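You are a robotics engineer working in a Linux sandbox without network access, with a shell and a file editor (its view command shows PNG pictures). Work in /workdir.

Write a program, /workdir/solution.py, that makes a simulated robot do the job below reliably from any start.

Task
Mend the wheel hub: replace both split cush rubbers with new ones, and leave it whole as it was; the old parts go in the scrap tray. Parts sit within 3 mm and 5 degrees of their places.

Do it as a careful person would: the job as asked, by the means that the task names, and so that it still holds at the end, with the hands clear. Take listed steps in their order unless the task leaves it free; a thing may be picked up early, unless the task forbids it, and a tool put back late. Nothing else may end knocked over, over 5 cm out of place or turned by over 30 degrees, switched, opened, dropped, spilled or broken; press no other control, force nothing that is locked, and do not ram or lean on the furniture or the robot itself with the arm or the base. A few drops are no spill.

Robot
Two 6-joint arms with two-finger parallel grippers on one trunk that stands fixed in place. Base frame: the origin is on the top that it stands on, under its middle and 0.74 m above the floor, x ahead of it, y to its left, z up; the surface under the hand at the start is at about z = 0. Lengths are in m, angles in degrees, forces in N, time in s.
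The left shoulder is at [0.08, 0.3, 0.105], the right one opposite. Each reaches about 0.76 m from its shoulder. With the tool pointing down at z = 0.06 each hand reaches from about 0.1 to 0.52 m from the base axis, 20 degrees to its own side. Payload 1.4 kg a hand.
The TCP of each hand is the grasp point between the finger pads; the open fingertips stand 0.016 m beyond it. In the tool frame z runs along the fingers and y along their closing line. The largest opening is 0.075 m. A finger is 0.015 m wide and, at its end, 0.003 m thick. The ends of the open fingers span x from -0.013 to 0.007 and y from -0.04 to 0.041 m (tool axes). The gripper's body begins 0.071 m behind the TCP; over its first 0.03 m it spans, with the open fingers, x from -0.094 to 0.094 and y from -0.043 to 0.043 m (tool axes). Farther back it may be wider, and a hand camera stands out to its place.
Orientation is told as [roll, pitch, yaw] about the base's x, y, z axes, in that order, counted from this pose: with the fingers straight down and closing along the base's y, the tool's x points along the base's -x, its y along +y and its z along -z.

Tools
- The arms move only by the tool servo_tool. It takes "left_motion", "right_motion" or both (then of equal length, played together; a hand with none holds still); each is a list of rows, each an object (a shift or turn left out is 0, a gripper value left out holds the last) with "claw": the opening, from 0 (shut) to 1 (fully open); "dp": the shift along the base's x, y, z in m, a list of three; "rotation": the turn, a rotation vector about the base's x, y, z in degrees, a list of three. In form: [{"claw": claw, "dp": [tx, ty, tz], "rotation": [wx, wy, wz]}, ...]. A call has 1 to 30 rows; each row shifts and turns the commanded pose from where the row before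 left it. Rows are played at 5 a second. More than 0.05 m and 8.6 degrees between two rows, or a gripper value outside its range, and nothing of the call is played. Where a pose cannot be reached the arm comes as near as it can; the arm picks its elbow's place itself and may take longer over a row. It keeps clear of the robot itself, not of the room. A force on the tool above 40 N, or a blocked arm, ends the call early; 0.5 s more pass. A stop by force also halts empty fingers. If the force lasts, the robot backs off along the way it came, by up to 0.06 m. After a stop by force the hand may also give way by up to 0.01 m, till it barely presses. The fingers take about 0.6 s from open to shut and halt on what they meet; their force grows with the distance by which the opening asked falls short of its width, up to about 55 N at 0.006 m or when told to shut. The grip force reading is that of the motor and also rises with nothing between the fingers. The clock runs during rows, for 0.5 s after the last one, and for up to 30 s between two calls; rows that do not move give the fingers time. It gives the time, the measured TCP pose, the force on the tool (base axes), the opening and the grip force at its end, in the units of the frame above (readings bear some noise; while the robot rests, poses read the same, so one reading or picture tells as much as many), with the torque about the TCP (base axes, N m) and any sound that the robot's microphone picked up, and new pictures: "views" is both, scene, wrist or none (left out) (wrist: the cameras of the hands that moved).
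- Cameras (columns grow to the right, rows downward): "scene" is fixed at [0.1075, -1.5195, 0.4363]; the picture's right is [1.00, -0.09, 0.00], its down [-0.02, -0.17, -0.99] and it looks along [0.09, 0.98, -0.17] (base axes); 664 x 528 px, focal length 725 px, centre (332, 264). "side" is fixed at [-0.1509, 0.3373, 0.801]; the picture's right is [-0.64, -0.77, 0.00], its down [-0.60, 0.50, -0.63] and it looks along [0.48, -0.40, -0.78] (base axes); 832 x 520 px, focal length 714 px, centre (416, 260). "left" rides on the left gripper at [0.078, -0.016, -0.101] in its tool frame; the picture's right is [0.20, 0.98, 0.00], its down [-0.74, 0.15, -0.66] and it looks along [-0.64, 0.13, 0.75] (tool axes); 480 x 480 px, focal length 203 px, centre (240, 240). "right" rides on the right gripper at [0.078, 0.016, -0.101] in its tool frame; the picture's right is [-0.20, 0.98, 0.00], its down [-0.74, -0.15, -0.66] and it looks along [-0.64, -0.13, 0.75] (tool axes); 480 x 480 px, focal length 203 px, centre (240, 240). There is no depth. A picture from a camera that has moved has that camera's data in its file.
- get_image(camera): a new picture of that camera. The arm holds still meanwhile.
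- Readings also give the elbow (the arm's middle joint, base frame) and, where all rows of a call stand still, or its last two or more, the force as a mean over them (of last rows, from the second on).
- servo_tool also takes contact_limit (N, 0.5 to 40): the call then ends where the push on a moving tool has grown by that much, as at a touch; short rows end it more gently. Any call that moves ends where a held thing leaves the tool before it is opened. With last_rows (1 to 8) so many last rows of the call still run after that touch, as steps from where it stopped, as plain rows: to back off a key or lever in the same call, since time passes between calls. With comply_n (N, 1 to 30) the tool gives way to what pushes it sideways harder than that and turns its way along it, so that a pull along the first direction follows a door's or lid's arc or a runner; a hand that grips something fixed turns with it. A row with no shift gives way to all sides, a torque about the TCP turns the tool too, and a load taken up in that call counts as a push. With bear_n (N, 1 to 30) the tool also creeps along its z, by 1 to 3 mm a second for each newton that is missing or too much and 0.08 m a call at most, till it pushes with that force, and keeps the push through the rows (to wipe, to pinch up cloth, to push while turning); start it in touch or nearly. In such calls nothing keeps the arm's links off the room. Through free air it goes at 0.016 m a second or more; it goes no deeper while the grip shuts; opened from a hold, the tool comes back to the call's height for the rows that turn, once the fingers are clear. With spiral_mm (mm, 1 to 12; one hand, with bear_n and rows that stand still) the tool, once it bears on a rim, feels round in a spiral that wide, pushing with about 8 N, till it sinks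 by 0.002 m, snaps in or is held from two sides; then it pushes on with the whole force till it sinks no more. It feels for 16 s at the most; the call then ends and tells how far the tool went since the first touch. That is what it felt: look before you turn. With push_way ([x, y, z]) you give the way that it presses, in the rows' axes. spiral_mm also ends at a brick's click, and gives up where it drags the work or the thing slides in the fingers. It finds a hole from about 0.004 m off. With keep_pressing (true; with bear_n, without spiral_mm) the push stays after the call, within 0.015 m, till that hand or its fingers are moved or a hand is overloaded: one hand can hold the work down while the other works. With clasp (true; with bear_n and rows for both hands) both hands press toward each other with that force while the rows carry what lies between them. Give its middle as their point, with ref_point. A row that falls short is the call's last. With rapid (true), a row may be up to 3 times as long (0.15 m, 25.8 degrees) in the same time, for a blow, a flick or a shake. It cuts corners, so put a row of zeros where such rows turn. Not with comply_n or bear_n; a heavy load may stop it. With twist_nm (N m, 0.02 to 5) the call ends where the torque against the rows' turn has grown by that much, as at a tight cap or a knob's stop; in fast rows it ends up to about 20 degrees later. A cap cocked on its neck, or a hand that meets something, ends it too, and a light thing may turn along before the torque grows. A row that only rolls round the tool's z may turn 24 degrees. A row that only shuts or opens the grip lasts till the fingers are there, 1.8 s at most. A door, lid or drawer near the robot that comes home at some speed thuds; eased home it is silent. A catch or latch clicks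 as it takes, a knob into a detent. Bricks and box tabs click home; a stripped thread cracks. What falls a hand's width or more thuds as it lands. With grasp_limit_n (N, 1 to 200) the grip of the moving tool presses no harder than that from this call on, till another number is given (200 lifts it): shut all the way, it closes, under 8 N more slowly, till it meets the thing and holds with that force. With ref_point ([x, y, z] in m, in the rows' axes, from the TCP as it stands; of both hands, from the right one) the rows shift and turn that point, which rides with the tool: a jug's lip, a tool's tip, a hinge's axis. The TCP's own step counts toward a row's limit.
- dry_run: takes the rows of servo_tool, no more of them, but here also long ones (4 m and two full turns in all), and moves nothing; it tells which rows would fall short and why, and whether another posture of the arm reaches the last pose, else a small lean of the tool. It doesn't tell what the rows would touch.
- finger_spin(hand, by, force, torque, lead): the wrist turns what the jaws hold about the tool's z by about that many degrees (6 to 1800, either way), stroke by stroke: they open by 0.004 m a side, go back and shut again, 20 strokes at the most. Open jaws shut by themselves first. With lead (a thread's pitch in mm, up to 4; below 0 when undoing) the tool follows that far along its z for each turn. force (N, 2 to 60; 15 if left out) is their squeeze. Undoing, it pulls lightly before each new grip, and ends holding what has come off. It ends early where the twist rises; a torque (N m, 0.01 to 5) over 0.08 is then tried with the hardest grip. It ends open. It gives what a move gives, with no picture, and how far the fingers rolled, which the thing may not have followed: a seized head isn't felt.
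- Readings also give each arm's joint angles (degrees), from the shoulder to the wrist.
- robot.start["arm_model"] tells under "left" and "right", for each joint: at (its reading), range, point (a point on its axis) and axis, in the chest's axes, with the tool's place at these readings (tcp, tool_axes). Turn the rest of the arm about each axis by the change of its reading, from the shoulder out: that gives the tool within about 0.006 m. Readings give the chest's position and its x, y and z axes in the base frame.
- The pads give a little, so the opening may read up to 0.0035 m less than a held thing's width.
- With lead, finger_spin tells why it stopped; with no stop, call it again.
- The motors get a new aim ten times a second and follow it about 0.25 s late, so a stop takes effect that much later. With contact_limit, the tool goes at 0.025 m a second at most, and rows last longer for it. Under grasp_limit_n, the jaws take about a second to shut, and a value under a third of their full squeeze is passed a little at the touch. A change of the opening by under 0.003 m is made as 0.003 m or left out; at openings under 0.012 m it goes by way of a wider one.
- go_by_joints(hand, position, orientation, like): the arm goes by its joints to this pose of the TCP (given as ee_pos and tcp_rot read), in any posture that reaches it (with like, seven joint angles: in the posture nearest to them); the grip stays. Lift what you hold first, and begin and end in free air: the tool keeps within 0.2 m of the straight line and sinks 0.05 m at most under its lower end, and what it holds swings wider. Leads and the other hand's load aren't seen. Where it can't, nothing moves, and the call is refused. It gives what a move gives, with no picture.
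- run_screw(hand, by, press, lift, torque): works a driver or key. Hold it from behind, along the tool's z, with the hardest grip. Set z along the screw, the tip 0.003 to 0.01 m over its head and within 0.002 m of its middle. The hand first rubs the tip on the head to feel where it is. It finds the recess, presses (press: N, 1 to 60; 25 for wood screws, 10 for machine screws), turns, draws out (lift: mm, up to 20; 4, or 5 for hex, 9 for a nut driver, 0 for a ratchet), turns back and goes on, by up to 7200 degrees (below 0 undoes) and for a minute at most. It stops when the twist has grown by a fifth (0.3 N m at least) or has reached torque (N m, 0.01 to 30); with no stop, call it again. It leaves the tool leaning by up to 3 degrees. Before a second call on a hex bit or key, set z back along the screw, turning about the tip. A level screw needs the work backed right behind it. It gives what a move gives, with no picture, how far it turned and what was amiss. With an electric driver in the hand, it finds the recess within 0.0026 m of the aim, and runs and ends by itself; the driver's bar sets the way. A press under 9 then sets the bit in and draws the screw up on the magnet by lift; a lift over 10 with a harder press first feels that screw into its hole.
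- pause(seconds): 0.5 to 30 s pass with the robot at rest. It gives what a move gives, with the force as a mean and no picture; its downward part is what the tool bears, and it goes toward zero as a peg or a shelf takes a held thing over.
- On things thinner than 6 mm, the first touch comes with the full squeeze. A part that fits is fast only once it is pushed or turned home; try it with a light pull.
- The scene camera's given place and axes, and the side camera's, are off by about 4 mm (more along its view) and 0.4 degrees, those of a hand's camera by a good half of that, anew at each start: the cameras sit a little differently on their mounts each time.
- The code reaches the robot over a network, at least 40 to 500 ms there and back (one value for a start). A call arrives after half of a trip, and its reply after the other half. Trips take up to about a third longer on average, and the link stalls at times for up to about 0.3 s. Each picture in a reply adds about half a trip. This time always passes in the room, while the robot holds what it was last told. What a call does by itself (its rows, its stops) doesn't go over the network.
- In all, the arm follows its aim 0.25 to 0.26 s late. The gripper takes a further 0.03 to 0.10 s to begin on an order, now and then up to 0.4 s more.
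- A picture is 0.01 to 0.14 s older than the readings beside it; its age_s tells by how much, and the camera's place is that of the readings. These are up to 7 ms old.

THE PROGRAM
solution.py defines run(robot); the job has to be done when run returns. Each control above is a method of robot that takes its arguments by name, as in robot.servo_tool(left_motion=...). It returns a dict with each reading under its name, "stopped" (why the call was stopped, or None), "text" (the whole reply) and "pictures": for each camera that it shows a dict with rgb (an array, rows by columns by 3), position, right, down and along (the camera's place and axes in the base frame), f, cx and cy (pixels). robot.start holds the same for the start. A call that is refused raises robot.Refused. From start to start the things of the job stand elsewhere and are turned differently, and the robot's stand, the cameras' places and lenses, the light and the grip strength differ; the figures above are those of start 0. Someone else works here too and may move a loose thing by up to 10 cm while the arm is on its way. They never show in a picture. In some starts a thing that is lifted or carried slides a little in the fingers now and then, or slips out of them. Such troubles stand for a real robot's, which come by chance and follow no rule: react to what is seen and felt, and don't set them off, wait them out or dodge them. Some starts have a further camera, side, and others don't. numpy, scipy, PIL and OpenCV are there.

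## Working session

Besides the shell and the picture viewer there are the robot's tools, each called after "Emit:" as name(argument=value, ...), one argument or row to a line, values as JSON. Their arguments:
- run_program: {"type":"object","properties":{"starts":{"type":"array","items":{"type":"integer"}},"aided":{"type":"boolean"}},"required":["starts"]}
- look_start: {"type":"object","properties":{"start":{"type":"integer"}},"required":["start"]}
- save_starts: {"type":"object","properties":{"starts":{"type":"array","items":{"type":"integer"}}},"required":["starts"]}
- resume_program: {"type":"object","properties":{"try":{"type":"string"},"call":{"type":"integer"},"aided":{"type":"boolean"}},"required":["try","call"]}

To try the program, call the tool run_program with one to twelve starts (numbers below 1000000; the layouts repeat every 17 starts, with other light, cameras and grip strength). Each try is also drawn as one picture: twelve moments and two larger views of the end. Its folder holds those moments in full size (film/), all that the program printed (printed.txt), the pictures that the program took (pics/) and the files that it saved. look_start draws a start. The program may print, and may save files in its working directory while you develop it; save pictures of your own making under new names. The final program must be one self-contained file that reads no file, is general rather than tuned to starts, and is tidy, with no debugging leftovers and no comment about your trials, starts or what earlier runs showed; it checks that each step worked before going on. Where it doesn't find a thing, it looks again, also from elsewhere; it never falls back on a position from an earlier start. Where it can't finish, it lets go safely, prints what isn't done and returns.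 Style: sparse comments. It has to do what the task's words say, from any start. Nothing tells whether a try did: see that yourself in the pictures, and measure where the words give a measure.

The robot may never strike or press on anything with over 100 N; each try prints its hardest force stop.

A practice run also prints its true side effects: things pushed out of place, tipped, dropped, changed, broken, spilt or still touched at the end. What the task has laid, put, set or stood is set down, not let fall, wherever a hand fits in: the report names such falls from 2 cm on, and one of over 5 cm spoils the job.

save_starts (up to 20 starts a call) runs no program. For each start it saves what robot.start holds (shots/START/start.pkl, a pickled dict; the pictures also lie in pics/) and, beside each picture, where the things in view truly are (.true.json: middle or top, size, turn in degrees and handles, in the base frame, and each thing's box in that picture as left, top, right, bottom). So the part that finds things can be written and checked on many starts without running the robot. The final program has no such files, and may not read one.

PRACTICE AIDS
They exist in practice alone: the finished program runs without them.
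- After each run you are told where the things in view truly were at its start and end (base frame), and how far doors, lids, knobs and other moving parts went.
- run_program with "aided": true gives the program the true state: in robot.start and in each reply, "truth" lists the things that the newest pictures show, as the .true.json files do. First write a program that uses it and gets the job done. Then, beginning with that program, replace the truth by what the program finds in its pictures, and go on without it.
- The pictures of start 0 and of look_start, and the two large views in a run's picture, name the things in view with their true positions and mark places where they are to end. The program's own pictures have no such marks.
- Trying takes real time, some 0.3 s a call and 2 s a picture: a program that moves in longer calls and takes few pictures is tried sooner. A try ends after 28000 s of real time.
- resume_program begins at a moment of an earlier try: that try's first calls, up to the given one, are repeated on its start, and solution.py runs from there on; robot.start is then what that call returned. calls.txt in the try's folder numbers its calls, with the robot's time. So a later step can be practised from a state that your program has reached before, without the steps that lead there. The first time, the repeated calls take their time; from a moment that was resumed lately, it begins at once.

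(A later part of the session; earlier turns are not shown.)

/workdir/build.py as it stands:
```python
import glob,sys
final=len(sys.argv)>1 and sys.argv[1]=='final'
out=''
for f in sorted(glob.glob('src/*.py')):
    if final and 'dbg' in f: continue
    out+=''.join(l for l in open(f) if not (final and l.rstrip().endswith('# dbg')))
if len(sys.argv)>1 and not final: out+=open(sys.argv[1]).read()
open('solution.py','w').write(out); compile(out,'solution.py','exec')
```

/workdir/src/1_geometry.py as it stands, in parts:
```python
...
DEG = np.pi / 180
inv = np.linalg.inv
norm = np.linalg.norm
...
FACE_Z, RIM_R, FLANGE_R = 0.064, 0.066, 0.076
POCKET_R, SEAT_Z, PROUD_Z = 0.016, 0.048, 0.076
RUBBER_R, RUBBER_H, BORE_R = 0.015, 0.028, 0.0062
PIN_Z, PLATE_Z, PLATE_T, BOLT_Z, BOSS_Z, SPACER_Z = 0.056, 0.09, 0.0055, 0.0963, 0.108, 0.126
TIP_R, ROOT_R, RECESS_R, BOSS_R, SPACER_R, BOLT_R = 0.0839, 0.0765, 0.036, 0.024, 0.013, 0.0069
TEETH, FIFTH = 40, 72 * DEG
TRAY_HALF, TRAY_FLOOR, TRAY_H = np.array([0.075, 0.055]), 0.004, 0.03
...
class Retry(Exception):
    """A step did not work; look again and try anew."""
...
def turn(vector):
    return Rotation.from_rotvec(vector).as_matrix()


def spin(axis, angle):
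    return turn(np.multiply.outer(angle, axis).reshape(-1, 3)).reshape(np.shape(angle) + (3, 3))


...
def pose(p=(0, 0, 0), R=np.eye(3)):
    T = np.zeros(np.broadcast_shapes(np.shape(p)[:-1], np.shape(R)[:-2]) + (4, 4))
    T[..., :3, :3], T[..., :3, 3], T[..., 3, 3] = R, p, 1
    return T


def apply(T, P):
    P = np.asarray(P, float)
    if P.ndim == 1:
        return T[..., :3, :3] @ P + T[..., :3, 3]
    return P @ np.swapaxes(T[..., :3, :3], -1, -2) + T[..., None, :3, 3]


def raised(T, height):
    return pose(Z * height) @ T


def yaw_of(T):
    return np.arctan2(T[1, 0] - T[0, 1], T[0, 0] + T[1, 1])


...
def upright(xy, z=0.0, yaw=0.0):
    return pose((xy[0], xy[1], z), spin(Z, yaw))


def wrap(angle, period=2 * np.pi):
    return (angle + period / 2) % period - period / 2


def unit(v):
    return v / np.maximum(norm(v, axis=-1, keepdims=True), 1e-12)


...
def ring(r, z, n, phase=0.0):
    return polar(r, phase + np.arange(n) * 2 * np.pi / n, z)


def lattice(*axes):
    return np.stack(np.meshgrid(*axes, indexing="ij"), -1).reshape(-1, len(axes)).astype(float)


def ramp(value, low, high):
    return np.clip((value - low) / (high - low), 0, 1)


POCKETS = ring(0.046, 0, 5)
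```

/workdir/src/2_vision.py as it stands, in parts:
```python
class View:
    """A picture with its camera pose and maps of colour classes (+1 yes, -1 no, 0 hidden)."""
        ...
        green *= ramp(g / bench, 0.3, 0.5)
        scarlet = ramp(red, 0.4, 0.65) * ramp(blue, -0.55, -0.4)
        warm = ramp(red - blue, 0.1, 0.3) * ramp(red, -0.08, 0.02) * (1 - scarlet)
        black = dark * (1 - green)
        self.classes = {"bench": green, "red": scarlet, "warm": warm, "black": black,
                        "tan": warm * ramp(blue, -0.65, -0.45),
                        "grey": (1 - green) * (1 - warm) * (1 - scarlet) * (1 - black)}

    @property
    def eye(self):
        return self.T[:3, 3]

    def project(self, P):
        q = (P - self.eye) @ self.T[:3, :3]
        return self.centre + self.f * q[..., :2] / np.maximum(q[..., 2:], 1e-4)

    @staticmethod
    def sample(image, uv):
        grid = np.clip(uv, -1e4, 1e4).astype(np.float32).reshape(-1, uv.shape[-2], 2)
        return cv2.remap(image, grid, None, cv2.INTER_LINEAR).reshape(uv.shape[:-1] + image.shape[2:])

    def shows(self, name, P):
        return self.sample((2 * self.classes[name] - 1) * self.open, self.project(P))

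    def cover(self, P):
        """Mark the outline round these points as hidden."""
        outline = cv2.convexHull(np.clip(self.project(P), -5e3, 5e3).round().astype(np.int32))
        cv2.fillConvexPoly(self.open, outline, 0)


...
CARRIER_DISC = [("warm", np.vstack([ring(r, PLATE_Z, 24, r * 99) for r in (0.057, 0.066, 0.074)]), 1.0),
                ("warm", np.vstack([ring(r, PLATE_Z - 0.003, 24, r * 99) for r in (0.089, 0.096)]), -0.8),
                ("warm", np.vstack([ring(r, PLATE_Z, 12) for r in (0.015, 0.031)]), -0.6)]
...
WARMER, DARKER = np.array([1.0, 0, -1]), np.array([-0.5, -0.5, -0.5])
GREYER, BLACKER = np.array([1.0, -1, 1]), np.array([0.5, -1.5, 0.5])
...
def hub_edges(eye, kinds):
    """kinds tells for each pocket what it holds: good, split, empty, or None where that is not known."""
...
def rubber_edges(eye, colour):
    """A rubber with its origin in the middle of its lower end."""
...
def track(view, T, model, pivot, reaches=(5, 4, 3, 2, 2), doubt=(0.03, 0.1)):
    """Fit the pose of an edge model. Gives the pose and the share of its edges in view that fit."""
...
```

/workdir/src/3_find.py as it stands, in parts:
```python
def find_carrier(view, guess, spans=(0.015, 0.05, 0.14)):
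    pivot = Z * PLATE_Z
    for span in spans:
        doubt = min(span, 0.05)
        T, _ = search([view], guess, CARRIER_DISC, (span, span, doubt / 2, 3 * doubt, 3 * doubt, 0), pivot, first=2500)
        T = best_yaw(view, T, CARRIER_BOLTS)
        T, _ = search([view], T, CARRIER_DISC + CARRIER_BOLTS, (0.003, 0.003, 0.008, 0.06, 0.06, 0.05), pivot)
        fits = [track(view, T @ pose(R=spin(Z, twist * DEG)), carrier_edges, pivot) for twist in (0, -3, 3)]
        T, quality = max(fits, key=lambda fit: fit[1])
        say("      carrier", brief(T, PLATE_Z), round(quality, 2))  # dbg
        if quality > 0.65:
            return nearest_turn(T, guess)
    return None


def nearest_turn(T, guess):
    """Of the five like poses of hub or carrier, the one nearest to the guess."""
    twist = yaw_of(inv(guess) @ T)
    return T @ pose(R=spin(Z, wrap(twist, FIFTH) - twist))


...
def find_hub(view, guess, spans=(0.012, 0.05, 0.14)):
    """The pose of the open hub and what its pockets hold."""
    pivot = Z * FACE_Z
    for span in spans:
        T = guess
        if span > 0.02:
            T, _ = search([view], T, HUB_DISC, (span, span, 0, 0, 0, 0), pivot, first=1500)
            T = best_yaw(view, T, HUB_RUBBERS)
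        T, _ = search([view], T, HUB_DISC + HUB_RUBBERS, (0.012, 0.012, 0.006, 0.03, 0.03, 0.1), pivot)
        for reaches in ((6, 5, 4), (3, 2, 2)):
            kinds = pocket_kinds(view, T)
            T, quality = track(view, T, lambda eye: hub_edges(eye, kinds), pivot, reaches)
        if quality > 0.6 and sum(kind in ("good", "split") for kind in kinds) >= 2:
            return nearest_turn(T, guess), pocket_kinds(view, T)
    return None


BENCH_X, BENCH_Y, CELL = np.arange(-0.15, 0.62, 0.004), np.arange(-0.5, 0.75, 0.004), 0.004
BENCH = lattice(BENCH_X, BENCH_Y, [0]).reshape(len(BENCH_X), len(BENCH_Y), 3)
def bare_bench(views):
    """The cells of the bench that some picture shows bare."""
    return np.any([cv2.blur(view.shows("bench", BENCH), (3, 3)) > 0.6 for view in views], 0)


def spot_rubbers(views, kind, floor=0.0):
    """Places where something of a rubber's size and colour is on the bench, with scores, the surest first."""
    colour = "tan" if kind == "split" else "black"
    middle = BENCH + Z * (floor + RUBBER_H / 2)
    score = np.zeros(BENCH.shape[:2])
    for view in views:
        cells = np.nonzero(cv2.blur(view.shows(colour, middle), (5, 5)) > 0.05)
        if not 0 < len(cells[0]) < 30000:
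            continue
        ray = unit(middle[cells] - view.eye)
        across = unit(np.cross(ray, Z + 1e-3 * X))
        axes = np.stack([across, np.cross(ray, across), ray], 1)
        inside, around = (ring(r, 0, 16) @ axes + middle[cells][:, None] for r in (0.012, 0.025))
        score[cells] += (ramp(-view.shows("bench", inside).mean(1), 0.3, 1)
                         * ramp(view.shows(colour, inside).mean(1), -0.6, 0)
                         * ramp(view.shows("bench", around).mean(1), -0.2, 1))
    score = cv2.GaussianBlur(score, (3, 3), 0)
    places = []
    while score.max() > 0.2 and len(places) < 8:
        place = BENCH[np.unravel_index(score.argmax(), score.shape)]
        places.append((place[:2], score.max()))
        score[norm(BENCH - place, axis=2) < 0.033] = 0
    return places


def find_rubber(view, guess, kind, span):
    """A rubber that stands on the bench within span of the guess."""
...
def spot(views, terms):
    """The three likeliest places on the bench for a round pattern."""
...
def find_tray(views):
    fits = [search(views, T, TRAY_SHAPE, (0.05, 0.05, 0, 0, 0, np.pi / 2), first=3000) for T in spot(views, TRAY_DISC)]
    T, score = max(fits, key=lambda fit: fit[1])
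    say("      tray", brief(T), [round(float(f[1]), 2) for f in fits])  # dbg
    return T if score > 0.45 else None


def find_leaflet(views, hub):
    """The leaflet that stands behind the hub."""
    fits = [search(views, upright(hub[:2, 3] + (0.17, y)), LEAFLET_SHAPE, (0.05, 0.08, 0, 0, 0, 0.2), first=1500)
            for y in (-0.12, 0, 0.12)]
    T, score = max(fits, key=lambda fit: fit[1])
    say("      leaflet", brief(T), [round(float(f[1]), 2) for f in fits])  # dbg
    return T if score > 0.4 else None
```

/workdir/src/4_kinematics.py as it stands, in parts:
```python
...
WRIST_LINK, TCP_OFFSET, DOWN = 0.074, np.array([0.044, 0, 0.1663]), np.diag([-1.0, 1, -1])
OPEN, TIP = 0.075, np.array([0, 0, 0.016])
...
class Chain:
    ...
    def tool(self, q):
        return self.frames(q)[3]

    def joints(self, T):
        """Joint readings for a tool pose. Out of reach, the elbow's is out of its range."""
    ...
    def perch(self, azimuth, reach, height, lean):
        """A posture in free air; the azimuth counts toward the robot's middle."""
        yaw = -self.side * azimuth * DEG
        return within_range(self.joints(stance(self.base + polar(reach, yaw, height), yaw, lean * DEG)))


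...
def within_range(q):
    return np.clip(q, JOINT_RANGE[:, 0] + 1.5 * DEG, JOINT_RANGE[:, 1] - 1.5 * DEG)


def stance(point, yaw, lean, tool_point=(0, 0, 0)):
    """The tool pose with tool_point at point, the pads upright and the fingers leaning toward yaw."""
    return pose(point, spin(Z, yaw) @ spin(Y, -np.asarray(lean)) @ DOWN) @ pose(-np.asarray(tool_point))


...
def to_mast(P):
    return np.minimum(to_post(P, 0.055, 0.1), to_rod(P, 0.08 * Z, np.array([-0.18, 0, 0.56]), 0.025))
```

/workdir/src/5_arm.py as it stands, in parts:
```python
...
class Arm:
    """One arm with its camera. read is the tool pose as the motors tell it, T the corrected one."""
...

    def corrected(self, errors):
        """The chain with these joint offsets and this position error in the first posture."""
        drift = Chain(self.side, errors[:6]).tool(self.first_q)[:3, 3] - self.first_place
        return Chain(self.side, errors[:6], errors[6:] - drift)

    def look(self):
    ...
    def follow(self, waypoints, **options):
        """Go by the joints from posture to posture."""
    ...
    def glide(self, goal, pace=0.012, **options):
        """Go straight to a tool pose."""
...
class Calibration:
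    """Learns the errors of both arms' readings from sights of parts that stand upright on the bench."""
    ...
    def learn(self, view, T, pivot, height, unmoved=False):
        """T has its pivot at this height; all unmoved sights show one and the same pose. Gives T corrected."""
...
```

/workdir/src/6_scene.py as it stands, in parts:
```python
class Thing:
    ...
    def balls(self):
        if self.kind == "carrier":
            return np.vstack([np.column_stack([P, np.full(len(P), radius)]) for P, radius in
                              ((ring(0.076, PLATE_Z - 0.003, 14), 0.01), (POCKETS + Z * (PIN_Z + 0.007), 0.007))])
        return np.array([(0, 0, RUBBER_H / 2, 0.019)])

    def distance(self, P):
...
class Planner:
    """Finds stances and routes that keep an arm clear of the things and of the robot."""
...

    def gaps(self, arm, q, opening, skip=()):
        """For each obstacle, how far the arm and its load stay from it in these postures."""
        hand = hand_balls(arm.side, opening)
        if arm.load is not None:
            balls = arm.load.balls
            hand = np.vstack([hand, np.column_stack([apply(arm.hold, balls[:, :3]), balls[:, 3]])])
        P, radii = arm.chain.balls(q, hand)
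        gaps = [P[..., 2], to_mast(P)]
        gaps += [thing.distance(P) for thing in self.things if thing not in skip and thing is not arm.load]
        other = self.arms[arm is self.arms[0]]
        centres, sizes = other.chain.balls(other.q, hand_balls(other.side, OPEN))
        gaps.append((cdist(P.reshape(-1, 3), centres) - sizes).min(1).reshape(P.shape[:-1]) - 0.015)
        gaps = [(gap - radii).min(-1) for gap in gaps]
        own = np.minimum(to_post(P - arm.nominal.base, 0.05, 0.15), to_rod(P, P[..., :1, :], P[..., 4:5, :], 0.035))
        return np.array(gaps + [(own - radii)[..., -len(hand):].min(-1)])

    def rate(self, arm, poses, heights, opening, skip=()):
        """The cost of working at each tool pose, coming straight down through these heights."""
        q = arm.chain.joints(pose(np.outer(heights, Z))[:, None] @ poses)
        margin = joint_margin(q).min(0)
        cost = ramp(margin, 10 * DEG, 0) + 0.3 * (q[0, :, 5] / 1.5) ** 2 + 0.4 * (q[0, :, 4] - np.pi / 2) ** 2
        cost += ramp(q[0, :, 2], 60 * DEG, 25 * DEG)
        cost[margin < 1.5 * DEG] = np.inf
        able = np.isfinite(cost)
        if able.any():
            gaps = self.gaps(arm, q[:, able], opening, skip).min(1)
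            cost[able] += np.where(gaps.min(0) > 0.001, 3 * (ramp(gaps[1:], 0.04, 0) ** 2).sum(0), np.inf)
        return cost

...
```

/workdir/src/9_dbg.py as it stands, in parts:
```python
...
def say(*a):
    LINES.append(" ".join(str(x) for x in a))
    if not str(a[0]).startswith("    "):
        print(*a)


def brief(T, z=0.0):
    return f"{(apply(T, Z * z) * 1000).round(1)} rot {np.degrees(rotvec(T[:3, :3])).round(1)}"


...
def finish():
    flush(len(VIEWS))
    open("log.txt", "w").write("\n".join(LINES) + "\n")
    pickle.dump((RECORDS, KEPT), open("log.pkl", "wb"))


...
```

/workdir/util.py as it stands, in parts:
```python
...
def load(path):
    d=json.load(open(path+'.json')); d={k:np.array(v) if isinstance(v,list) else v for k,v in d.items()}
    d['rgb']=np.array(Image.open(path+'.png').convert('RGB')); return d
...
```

```bash
cd /workdir; python3 - <<'EOF'
s=open('src/3_find.py').read()
s=s.replace('''    score = cv2.GaussianBlur(score, (3, 3), 0)
''','''    for view in views:
        score *= cv2.blur(view.shows("bench", middle), (9, 9)) < 0.9
    score = cv2.GaussianBlur(score, (3, 3), 0)
''')
s=s.replace('''        fits = [track(view, T @ pose(R=spin(Z, twist * DEG)), carrier_edges, pivot) for twist in (0, -3, 3)]
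        T, quality''','''        starts = [guess] + [T @ pose(R=spin(Z, twist * DEG)) for twist in (0, -3, 3)]
        fits = [track(view, start, carrier_edges, pivot) for start in starts]
        T, quality''')
s=s.replace('''        if quality > 0.65:
            return nearest_turn(T, guess)''','''        if quality > 0.65:
            track(view, T, carrier_edges, pivot, (2,))  # dbg
            view.drawn = view.drawn[-1:]  # dbg
            return nearest_turn(T, guess)''')
s=s.replace('''        if quality > 0.6 and sum(''','''        say("      hub", brief(T, FACE_Z), round(quality, 2), kinds)  # dbg
        view.drawn = view.drawn[:-2] + view.drawn[-1:]  # dbg
        if quality > 0.6 and sum(''')
open('src/3_find.py','w').write(s)
s=open('src/2_vision.py').read()
s=s.replace('''    def cover(self, P):''','''    def share(self, P):
        """How much of these points is in sight."""
        return (self.sample(self.open, self.project(P)) > 0.99).mean()

    def cover(self, P):''')
open('src/2_vision.py','w').write(s)
s=open('src/6_scene.py').read()
s=s.replace("def gaps(self, arm, q, opening, skip=()):","def gaps(self, arm, q, opening, skip=(), alone=False):")
s=s.replace("other.chain.balls(other.q, ","other.chain.balls(other.home if alone else other.q, ")
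s=s.replace("self.gaps(arm, q[:, able], opening, skip)","self.gaps(arm, q[:, able], opening, skip, alone=True)")
open('src/6_scene.py','w').write(s)
s=open('src/5_arm.py').read()
s=s.replace('''    def corrected(self''','''    @property
    def home(self):
        return self.chain.perch(-35, 0.2, 0.21, 25)

    def corrected(self''')
open('src/5_arm.py','w').write(s)
EOF
cat > src/7_job.py <<'EOF'


PERCHES = [(40, 0.22, 0.22, 25), (45, 0.17, 0.18, 5), (-25, 0.17, 0.18, 10), (95, 0.15, 0.18, 5),
           (5, 0.22, 0.22, 25), (70, 0.22, 0.22, 25), (-95, 0.15, 0.18, 5)]
YAWS = np.arange(-180, 180, 10) * DEG
RUBBER_LEANS = np.array([10, 0, 20, 30, 42]) * DEG
CARRIER_LEANS = np.array([35, 28, 42]) * DEG
RUBBER_GAP, CARRIER_GAP = 0.042, 0.06


class Job:
    def __init__(self, robot):
        self.robot = robot
        self.arms = [Arm(robot, "left"), Arm(robot, "right")]
        self.planner, self.calibration = Planner(self.arms), Calibration(self.arms)
        self.things = self.planner.things
        self.hub = self.carrier = self.tray = self.leaflet = None
        self.kinds, self.views, self.scrapped = [None] * 5, [], []

    def add(self, kind, T):
        self.things.append(Thing(kind, T))
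        return self.things[-1]

    def travel(self, arm, q, opening=None, look=True):
        other = self.arms[arm is self.arms[0]]
        route = self.planner.route(arm, q, max(arm.width, opening or 0))
        if route is None:
            raise Retry("no clear way for the arm")
        arm.follow(route, opening=opening, look=look)
        if norm((arm.read - arm.nominal.tool(q))[:3, 3]) > 0.015:
            raise Retry("the arm did not get there")

    def use(self, arm):
        other = self.arms[arm is self.arms[0]]
        if norm(other.q - other.home) > 0.15:
            self.travel(other, other.home, look=False)

    def survey(self):
        fixed = [View(picture) for name, picture in self.robot.start["pictures"].items() if name not in ("left", "right")]
        first = [arm.look() for arm in self.arms]
        for arm in self.arms:
            up = within_range(arm.chain.joints(raised(arm.T, max(0, 0.16 - arm.T[2, 3]))))
            arm.follow([up, arm.chain.perch(0, *PERCHES[0][1:]), arm.chain.perch(*PERCHES[0])], look=True)
            self.views.append(arm.look())
        for guess in spot(fixed + self.views, CARRIER_DISC):
            for view in self.views:
                T = find_carrier(view, guess, (0.03, 0.06))
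                if T is not None:
                    guess = self.calibration.learn(view, T, Z * PLATE_Z, PLATE_Z, unmoved=True)
                    self.carrier = self.carrier or self.add("carrier", guess)
            if self.carrier:
                break
        self.carrier.T = guess
        self.hub = self.add("hub", guess)
        for view in first + self.views:
            view.T = view.arm.chain.tool(view.q) @ view.mount
        self.leaflet = self.add("leaflet", find_leaflet(first + self.views, guess))
        for arm in self.arms:
            self.travel(arm, arm.chain.perch(*PERCHES[1]))
            self.views.append(arm.look())
        self.views += fixed
        self.tray = self.add("tray", find_tray(self.views))
        for place, score in spot_rubbers(self.views, "good"):
            say("      spot", place, round(score, 2), self.free(place))  # dbg
            if self.free(place) and score > 0.4:
                self.add("good", upright(place))
        self.bare = bare_bench(self.views)

    def free(self, place):
        P = np.r_[place, 0.005]
        bases = any(abs(P[0] - arm.nominal.base[0]) < 0.05 and abs(P[1] - arm.nominal.base[1]) < 0.115 for arm in self.arms)
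        return not bases and to_mast(P) > 0.01 and all(thing.distance(P) > 0.005 for thing in self.things)

    def best(self, arm, poses, heights, opening, skip, extra=0.0):
        cost = self.planner.rate(arm, poses, heights, opening, skip) + extra
        return cost.min(), poses[cost.argmin()]

    def see_carrier(self, arm, on_hub):
        view = arm.look()
        T = find_carrier(view, self.carrier.T)
        if T is None:
            raise Retry("carrier not seen")
        self.carrier.T = self.calibration.learn(view, T, Z * PLATE_Z, PLATE_Z - PIN_Z * (not on_hub))
        if on_hub:
            self.hub.T = self.carrier.T
        return self.carrier.T

    def see_hub(self, arm):
        view = arm.look()
        found = find_hub(view, self.hub.T)
        if found is None:
            raise Retry("hub not seen")
        self.hub.T = self.calibration.learn(view, found[0], Z * FACE_Z, FACE_Z)
        self.kinds = [new or old for new, old in zip(found[1], self.kinds)]
        return self.hub.T

    def see_rubber(self, arm, rubber):
        T = find_rubber(arm.look(), rubber.T, rubber.kind, 0.13)
        if T is None:
            raise Retry("rubber not seen")
        rubber.T = T
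        return T

    def see_load(self, arm):
        view, guess = arm.look(), arm.T @ arm.hold
        if arm.load.kind == "carrier":
            T = find_carrier(view, guess, (0.015,))
            view.cover(apply(T, np.vstack([ring(TIP_R + 0.001, z, 40) for z in (PLATE_Z, PLATE_Z - PLATE_T)] + [ring(0.015, SPACER_Z, 12)])))
        else:
            step = WARMER if arm.load.kind == "split" else BLACKER
            T, quality = track(view, guess, lambda eye: rubber_edges(eye, step), Z * RUBBER_H / 2, (5, 4, 3, 2, 2), doubt=(0.002, 0.03))
            say("      held", round(quality, 2))  # dbg
            view.cover(apply(T, np.vstack([ring(RUBBER_R + 0.001, z, 20) for z in (0, RUBBER_H)])))
        arm.hold = inv(arm.T) @ T
        say("      hold", brief(arm.hold), "world", brief(T))  # dbg
        return view

    def seize(self, arm, where, grip, see, heights, opening):
        """Come down on a thing, looking at each height. grip is the tool pose for the thing at where."""
        grip = inv(where) @ grip
        self.use(arm)
        self.travel(arm, arm.chain.joints(raised(where @ grip, heights[0])), opening)
        for height in heights[1:]:
            planned, where = where, see()
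            if norm((where - planned)[:3, 3]) > 0.02:
                raise Retry("the thing is not where it was")
            arm.glide(raised(where @ grip, height), look=height > 0, **({} if height else {"contact_limit": 12}))
        if norm((arm.T - where @ grip)[:3, 3]) > 0.0015:
            arm.glide(where @ grip, contact_limit=12)
        arm.grip(0)
        return where

    def take_carrier(self, on_hub):
        T = self.carrier.T
        yaws = yaw_of(T) + np.pi + (np.arange(5)[:, None] * FIFTH + np.array([0, -8, 8, -16, 16]) * DEG).ravel()
        yaw, lean = lattice(yaws, CARRIER_LEANS).T
        grips = inv(T) @ stance(apply(T, Z * 0.095), yaw, lean, TIP + 0.002 * X)
        options = []
        for arm in self.arms:
            cost = 2 * np.abs(wrap(yaw - yaws[0], FIFTH)) + 3 * np.abs(lean - CARRIER_LEANS[0])
            if not on_hub:
                cost += self.planner.rate(arm, self.hub.T @ grips, (0, 0.06), CARRIER_GAP, (self.hub,))
            cost, grip = self.best(arm, T @ grips, (0, 0.06), CARRIER_GAP, (self.carrier, self.hub)[:1 + on_hub], cost)
            if on_hub and np.isfinite(cost):
                cost += self.parking(arm, inv(grip) @ T)[0]
            options.append((cost, arm, grip))
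        cost, arm, grip = min(options, key=lambda option: option[0])
        say("  take carrier", arm.name, [round(o[0], 2) for o in options])  # dbg
        if not on_hub:
            self.use(arm)
            self.travel(arm, arm.chain.joints(raised(self.hub.T @ inv(T) @ grip, 0.04)), OPEN)
            self.see_hub(arm)
        where = self.seize(arm, T, grip, lambda: self.see_carrier(arm, on_hub), (0.06, 0.018, 0), CARRIER_GAP)
        arm.load, arm.hold = self.carrier, inv(arm.T) @ where
        arm.glide(raised(arm.T, 0.05), pace=0.006, look=True)
        self.see_load(arm)
        return arm

    def parking(self, arm, hold):
        room = cv2.distanceTransform(self.bare.astype(np.uint8), cv2.DIST_L2, 5)[::4, ::4] * CELL
        P, room = BENCH[::4, ::4][room > 0.09], room[room > 0.09]
        gap = np.min([thing.distance(P) - (thing.kind == "good") * 0.025 for thing in self.things if thing is not self.carrier], 0)
        cost = 3 * norm(P - self.hub.T[:3, 3], axis=1) + 2 * ramp(np.minimum(gap, room + 0.01), 0.135, 0.09) ** 2
        order = np.argsort(cost)
        order = order[gap[order] > 0.092][:120]
        if not len(order):
            return np.inf, None
        out = np.arctan2(*(P[order] - arm.chain.base)[:, 1::-1].T)
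        yaw = out[:, None] + np.array([0, -30, 30, -60, 60]) * DEG - yaw_of(inv(hold) @ pose(R=DOWN))
        places = pose(P[order, None] - Z * PIN_Z, spin(Z, yaw)).reshape(-1, 4, 4)
        return self.best(arm, places @ inv(hold), (0, 0.09), CARRIER_GAP, (self.carrier,), np.repeat(cost[order], 5))

    def park(self, arm):
        cost, goal = self.parking(arm, arm.hold)
        say("  park", brief(goal @ arm.hold), round(cost, 2))  # dbg
        place = goal @ arm.hold
        self.travel(arm, arm.chain.joints(raised(goal, 0.07)), look=False)
        arm.glide(raised(goal, 0.015), look=True)
        self.see_load(arm)
        arm.glide(raised(place @ inv(arm.hold), -0.006), pace=0.005, contact_limit=6)
        self.let_go(arm, CARRIER_GAP, 0.06)
        self.see_carrier(arm, False)

    def let_go(self, arm, opening, rise):
        arm.load.T = arm.T @ arm.hold
        arm.grip(opening)
        arm.load = arm.hold = None
        arm.glide(raised(arm.T, rise), look=True)

    def inspect(self):
        options = []
        for arm in self.arms:
            out = unit((self.hub.T[:3, 3] - arm.chain.base) * (1, 1, 0))
            poses = stance(self.hub.T[:3, 3] + 0.02 * out + 0.165 * Z, YAWS, 20 * DEG)
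            options.append(self.best(arm, poses, (0,), OPEN, ()) + (arm,))
        _, goal, arm = min(options, key=lambda option: option[0] + norm((option[2].T - option[1])[:3, 3]))
        self.use(arm)
        self.travel(arm, arm.chain.joints(goal), OPEN)
        self.see_hub(arm)
        say("  pockets", self.kinds)  # dbg

    def seat(self, pocket):
        return self.hub.T @ pose(POCKETS[pocket] + Z * SEAT_Z)

    def plan_move(self, source, target, depth, skips, hovers):
        """The arm and its two stances for carrying a rubber, gripped this deep."""
        options = []
        for arm, lean in itertools.product(self.arms, RUBBER_LEANS):
            tip = Z * (RUBBER_H - depth + 0.005 * np.sin(lean))
            (a, pick), (b, place) = (self.best(arm, stance(apply(T, tip), YAWS, lean, TIP), (0, hover), RUBBER_GAP, skip)
                                     for T, skip, hover in zip((source, target), skips, hovers))
            options.append((a + b + abs(lean - RUBBER_LEANS[0]), arm, pick, place))
        cost, arm, pick, place = min(options, key=lambda option: option[0])
        say("  move", arm.name, round(cost, 2), (arm.chain.joints(pick) / DEG).round(), (arm.chain.joints(place) / DEG).round())  # dbg
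        return arm, pick, place

    def tray_place(self):
        places = [self.tray.T @ pose((x, 0, TRAY_FLOOR)) for x in (0.027, -0.027)]
        return places[len(self.scrapped) % 2]

    def scrap(self, pocket):
        arm, pick, place = self.plan_move(self.seat(pocket), self.tray_place(), 0.01, ((self.hub,), ()), (0.045, 0.09))
        where = self.seize(arm, self.seat(pocket), pick, lambda: (self.see_hub(arm), self.seat(pocket))[1], (0.045, 0.016, 0), RUBBER_GAP)
        arm.load, arm.hold = self.add("split", where), inv(arm.T) @ where
        arm.glide(raised(arm.T, 0.05), pace=0.006, look=True)
        view = self.see_load(arm)
        find_hub(view, self.hub.T)
        self.kinds[pocket] = "empty"
        self.travel(arm, arm.chain.joints(raised(place, 0.09)))
        view = self.see_load(arm)
        self.tray.T = nearest_half(find_tray([view]), self.tray.T)
        goal = onto(place, arm.hold, self.tray_place())
        arm.glide(raised(goal, 0.035))
        arm.glide(raised(goal, 0.006))
        arm.glide(raised(goal, -0.003), pace=0.005, contact_limit=6)
        self.scrapped.append(arm.load)
        self.let_go(arm, RUBBER_GAP, 0.09)
        arm.look()

    def refill(self, pocket):
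        rubber = next(thing for thing in self.things if thing.kind == "good")
        arm, pick, place = self.plan_move(rubber.T, self.seat(pocket), 0.013, ((rubber,), (self.hub,)), (0.09, 0.06))
        where = self.seize(arm, rubber.T, pick, lambda: self.see_rubber(arm, rubber), (0.09, 0.025, 0), RUBBER_GAP)
        arm.load, arm.hold = rubber, inv(arm.T) @ where
        arm.glide(raised(arm.T, 0.09), look=True)
        self.see_load(arm)
        self.travel(arm, arm.chain.joints(raised(place, 0.06)))
        for height in (0.026, 0.02, 0.02, 0):
            view = self.see_load(arm)
            self.hub.T = find_hub(view, self.hub.T)[0]
            say("    in pocket frame", brief(inv(self.seat(pocket)) @ arm.T @ arm.hold))  # dbg
            arm.glide(raised(onto(arm.T, arm.hold, self.seat(pocket)), height + 0.002 * (not height)), look=True, **({} if height else {"contact_limit": 12, "pace": 0.005}))
        view = self.see_load(arm)
        self.hub.T = find_hub(view, self.hub.T)[0]
        say("    in pocket frame", brief(inv(self.seat(pocket)) @ arm.T @ arm.hold))  # dbg
        self.things.remove(rubber)
        self.let_go(arm, RUBBER_GAP, 0.045)
        self.see_hub(arm)

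    def mount(self, arm):
        self.travel(arm, arm.chain.joints(raised(self.hub.T @ inv(arm.hold), 0.06)))
        for height in (0.035, 0.025, 0.024, 0.012, 0):
            view = self.see_load(arm)
            T, quality = track(view, self.hub.T, lambda eye: hub_edges(eye, ["good"] * 5), Z * FACE_Z, doubt=(0.002, 0.005))
            self.hub.T = T
            say("    hub", brief(T, FACE_Z), round(quality, 2), "carrier in hub frame", brief(inv(T) @ arm.T @ arm.hold, PIN_Z))  # dbg
            arm.glide(raised(T @ inv(arm.hold), height), look=True, **({} if height > 0.02 else {"contact_limit": 12, "pace": 0.005}))
        self.see_load(arm)
        self.let_go(arm, CARRIER_GAP, 0.06)
        self.see_carrier(arm, True)

    def work(self):
        self.survey()
        self.park(self.take_carrier(True))
        self.inspect()
        for pocket in [i for i, kind in enumerate(self.kinds) if kind == "split"]:
            self.scrap(pocket)
            self.inspect()
            self.refill(pocket)
        self.mount(self.take_carrier(False))
        for arm in self.arms:
            self.travel(arm, arm.home, look=False)


def nearest_half(T, guess):
    twist = yaw_of(inv(guess) @ T)
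    return T @ pose(R=spin(Z, wrap(twist, np.pi) - twist))


def onto(tool, hold, target):
    """The tool pose, turned as little as can be, that brings a held round thing to the target."""
    T = pose(R=turn(np.cross((tool @ hold)[:3, 2], target[:3, 2]))) @ tool
    return pose((target - T @ hold)[:3, 3]) @ T


def run(robot):
    try:
        Job(robot).work()
    finally:
        finish()
EOF
python3 build.py
```

```text
(no output)
```

Emit:
run_program(
  starts=[0],
  aided=true,
)

```text
start 0: the program crashed; ended at 75 s after 36 calls; force stops 0; side effects: cush rubber is still touched; picture: runs/007_start0/film.png
truly, at the start (base frame, m): cush rubber middle [0.188, 0.02, 0.014], turned -129.0 degrees; cush rubber middle [0.141, 0.137, 0.014], turned -176.0 degrees; cush rubber middle [0.324, -0.044, 0.062], turned -90.0 degrees; sprocket carrier middle [0.31, 0.0, 0.082], turned -90.0 degrees; axle spacer middle [0.31, 0.0, 0.112], turned -90.0 degrees; split cush rubber middle [0.273, -0.027, 0.062], turned -90.0 degrees; scrap tray top [0.353, 0.178, 0.004], turned -86.0 degrees; cork friction plate middle [0.415, -0.4, 0.016], turned -12.0 degrees; scrap tray middle [0.353, 0.178, 0.015], turned -86.0 degrees; cork friction plate middle [0.255, -0.4, 0.016], turned -64.0 degrees; ribbed board middle [0.415, -0.48, 0.007], turned -90.0 degrees; ribbed board middle [0.255, -0.48, 0.007], turned -90.0 degrees; cork friction plate middle [0.415, -0.56, 0.016], turned -38.0 degrees; wheel hub leaflet middle [0.542, 0.013, 0.133], turned -86.0 degrees; cork friction plate middle [0.255, -0.56, 0.016], turned -90.0 degrees; wheel hub middle [0.31, 0.0, 0.033], turned -90.0 degrees
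truly, at the end (base frame, m): cush rubber middle [0.353, 0.004, 0.062], turned -87.0 degrees; cush rubber middle [0.316, 0.05, 0.088], turned -129.0 degrees; cush rubber middle [0.268, 0.027, 0.062], turned -87.0 degrees; cush rubber middle [0.141, 0.137, 0.014], turned -176.0 degrees; cush rubber middle [0.324, -0.041, 0.062], turned -87.0 degrees; sprocket carrier middle [0.229, -0.184, 0.026], turned -124.0 degrees; axle spacer middle [0.228, -0.184, 0.056], turned -124.0 degrees; split cush rubber middle [0.357, 0.153, 0.018], turned -100.0 degrees; split cush rubber middle [0.271, -0.027, 0.062], turned -87.0 degrees; scrap tray top [0.353, 0.178, 0.004], turned -86.0 degrees; wheel hub middle [0.307, 0.002, 0.033], turned -87.0 degrees; scrap tray middle [0.353, 0.178, 0.015], turned -86.0 degrees; cork friction plate middle [0.255, -0.4, 0.016], turned -64.0 degrees; ribbed board middle [0.255, -0.48, 0.007], turned -90.0 degrees; wheel hub leaflet middle [0.542, 0.013, 0.133], turned -86.0 degrees; cork friction plate middle [0.255, -0.56, 0.016], turned -90.0 degrees
  take carrier left [np.float64(0.65), np.float64(0.69)]
  park [ 234. -196.  -56.] rot [ -0.  -0. -34.] inf
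  pockets ['good', 'split', 'good', 'split', 'good']
  move left 0.92 [ 45.  11. 102.  46.  92.   3.] [ 26.   6. 117.  37.  82. -24.]
  pockets ['good', 'empty', 'good', 'split', 'good']
  move left 0.79 [ 71.  -6. 134.  24. 105.  26.] [ 46.   1. 116.  31.  93.   4.]
Traceback (most recent call last):
  File "solution.py", line 1119, in run
    Job(robot).work()
    ~~~~~~~~~~~~~~~^^
  File "solution.py", line 1100, in work
    self.refill(pocket)
    ~~~~~~~~~~~^^^^^^^^
  File "solution.py", line 1071, in refill
    self.hub.T = find_hub(view, self.hub.T)[0]
                 ~~~~~~~~~~~~~~~~~~~~~~~~~~^^^
TypeError: 'NoneType' object is not subscriptable
```

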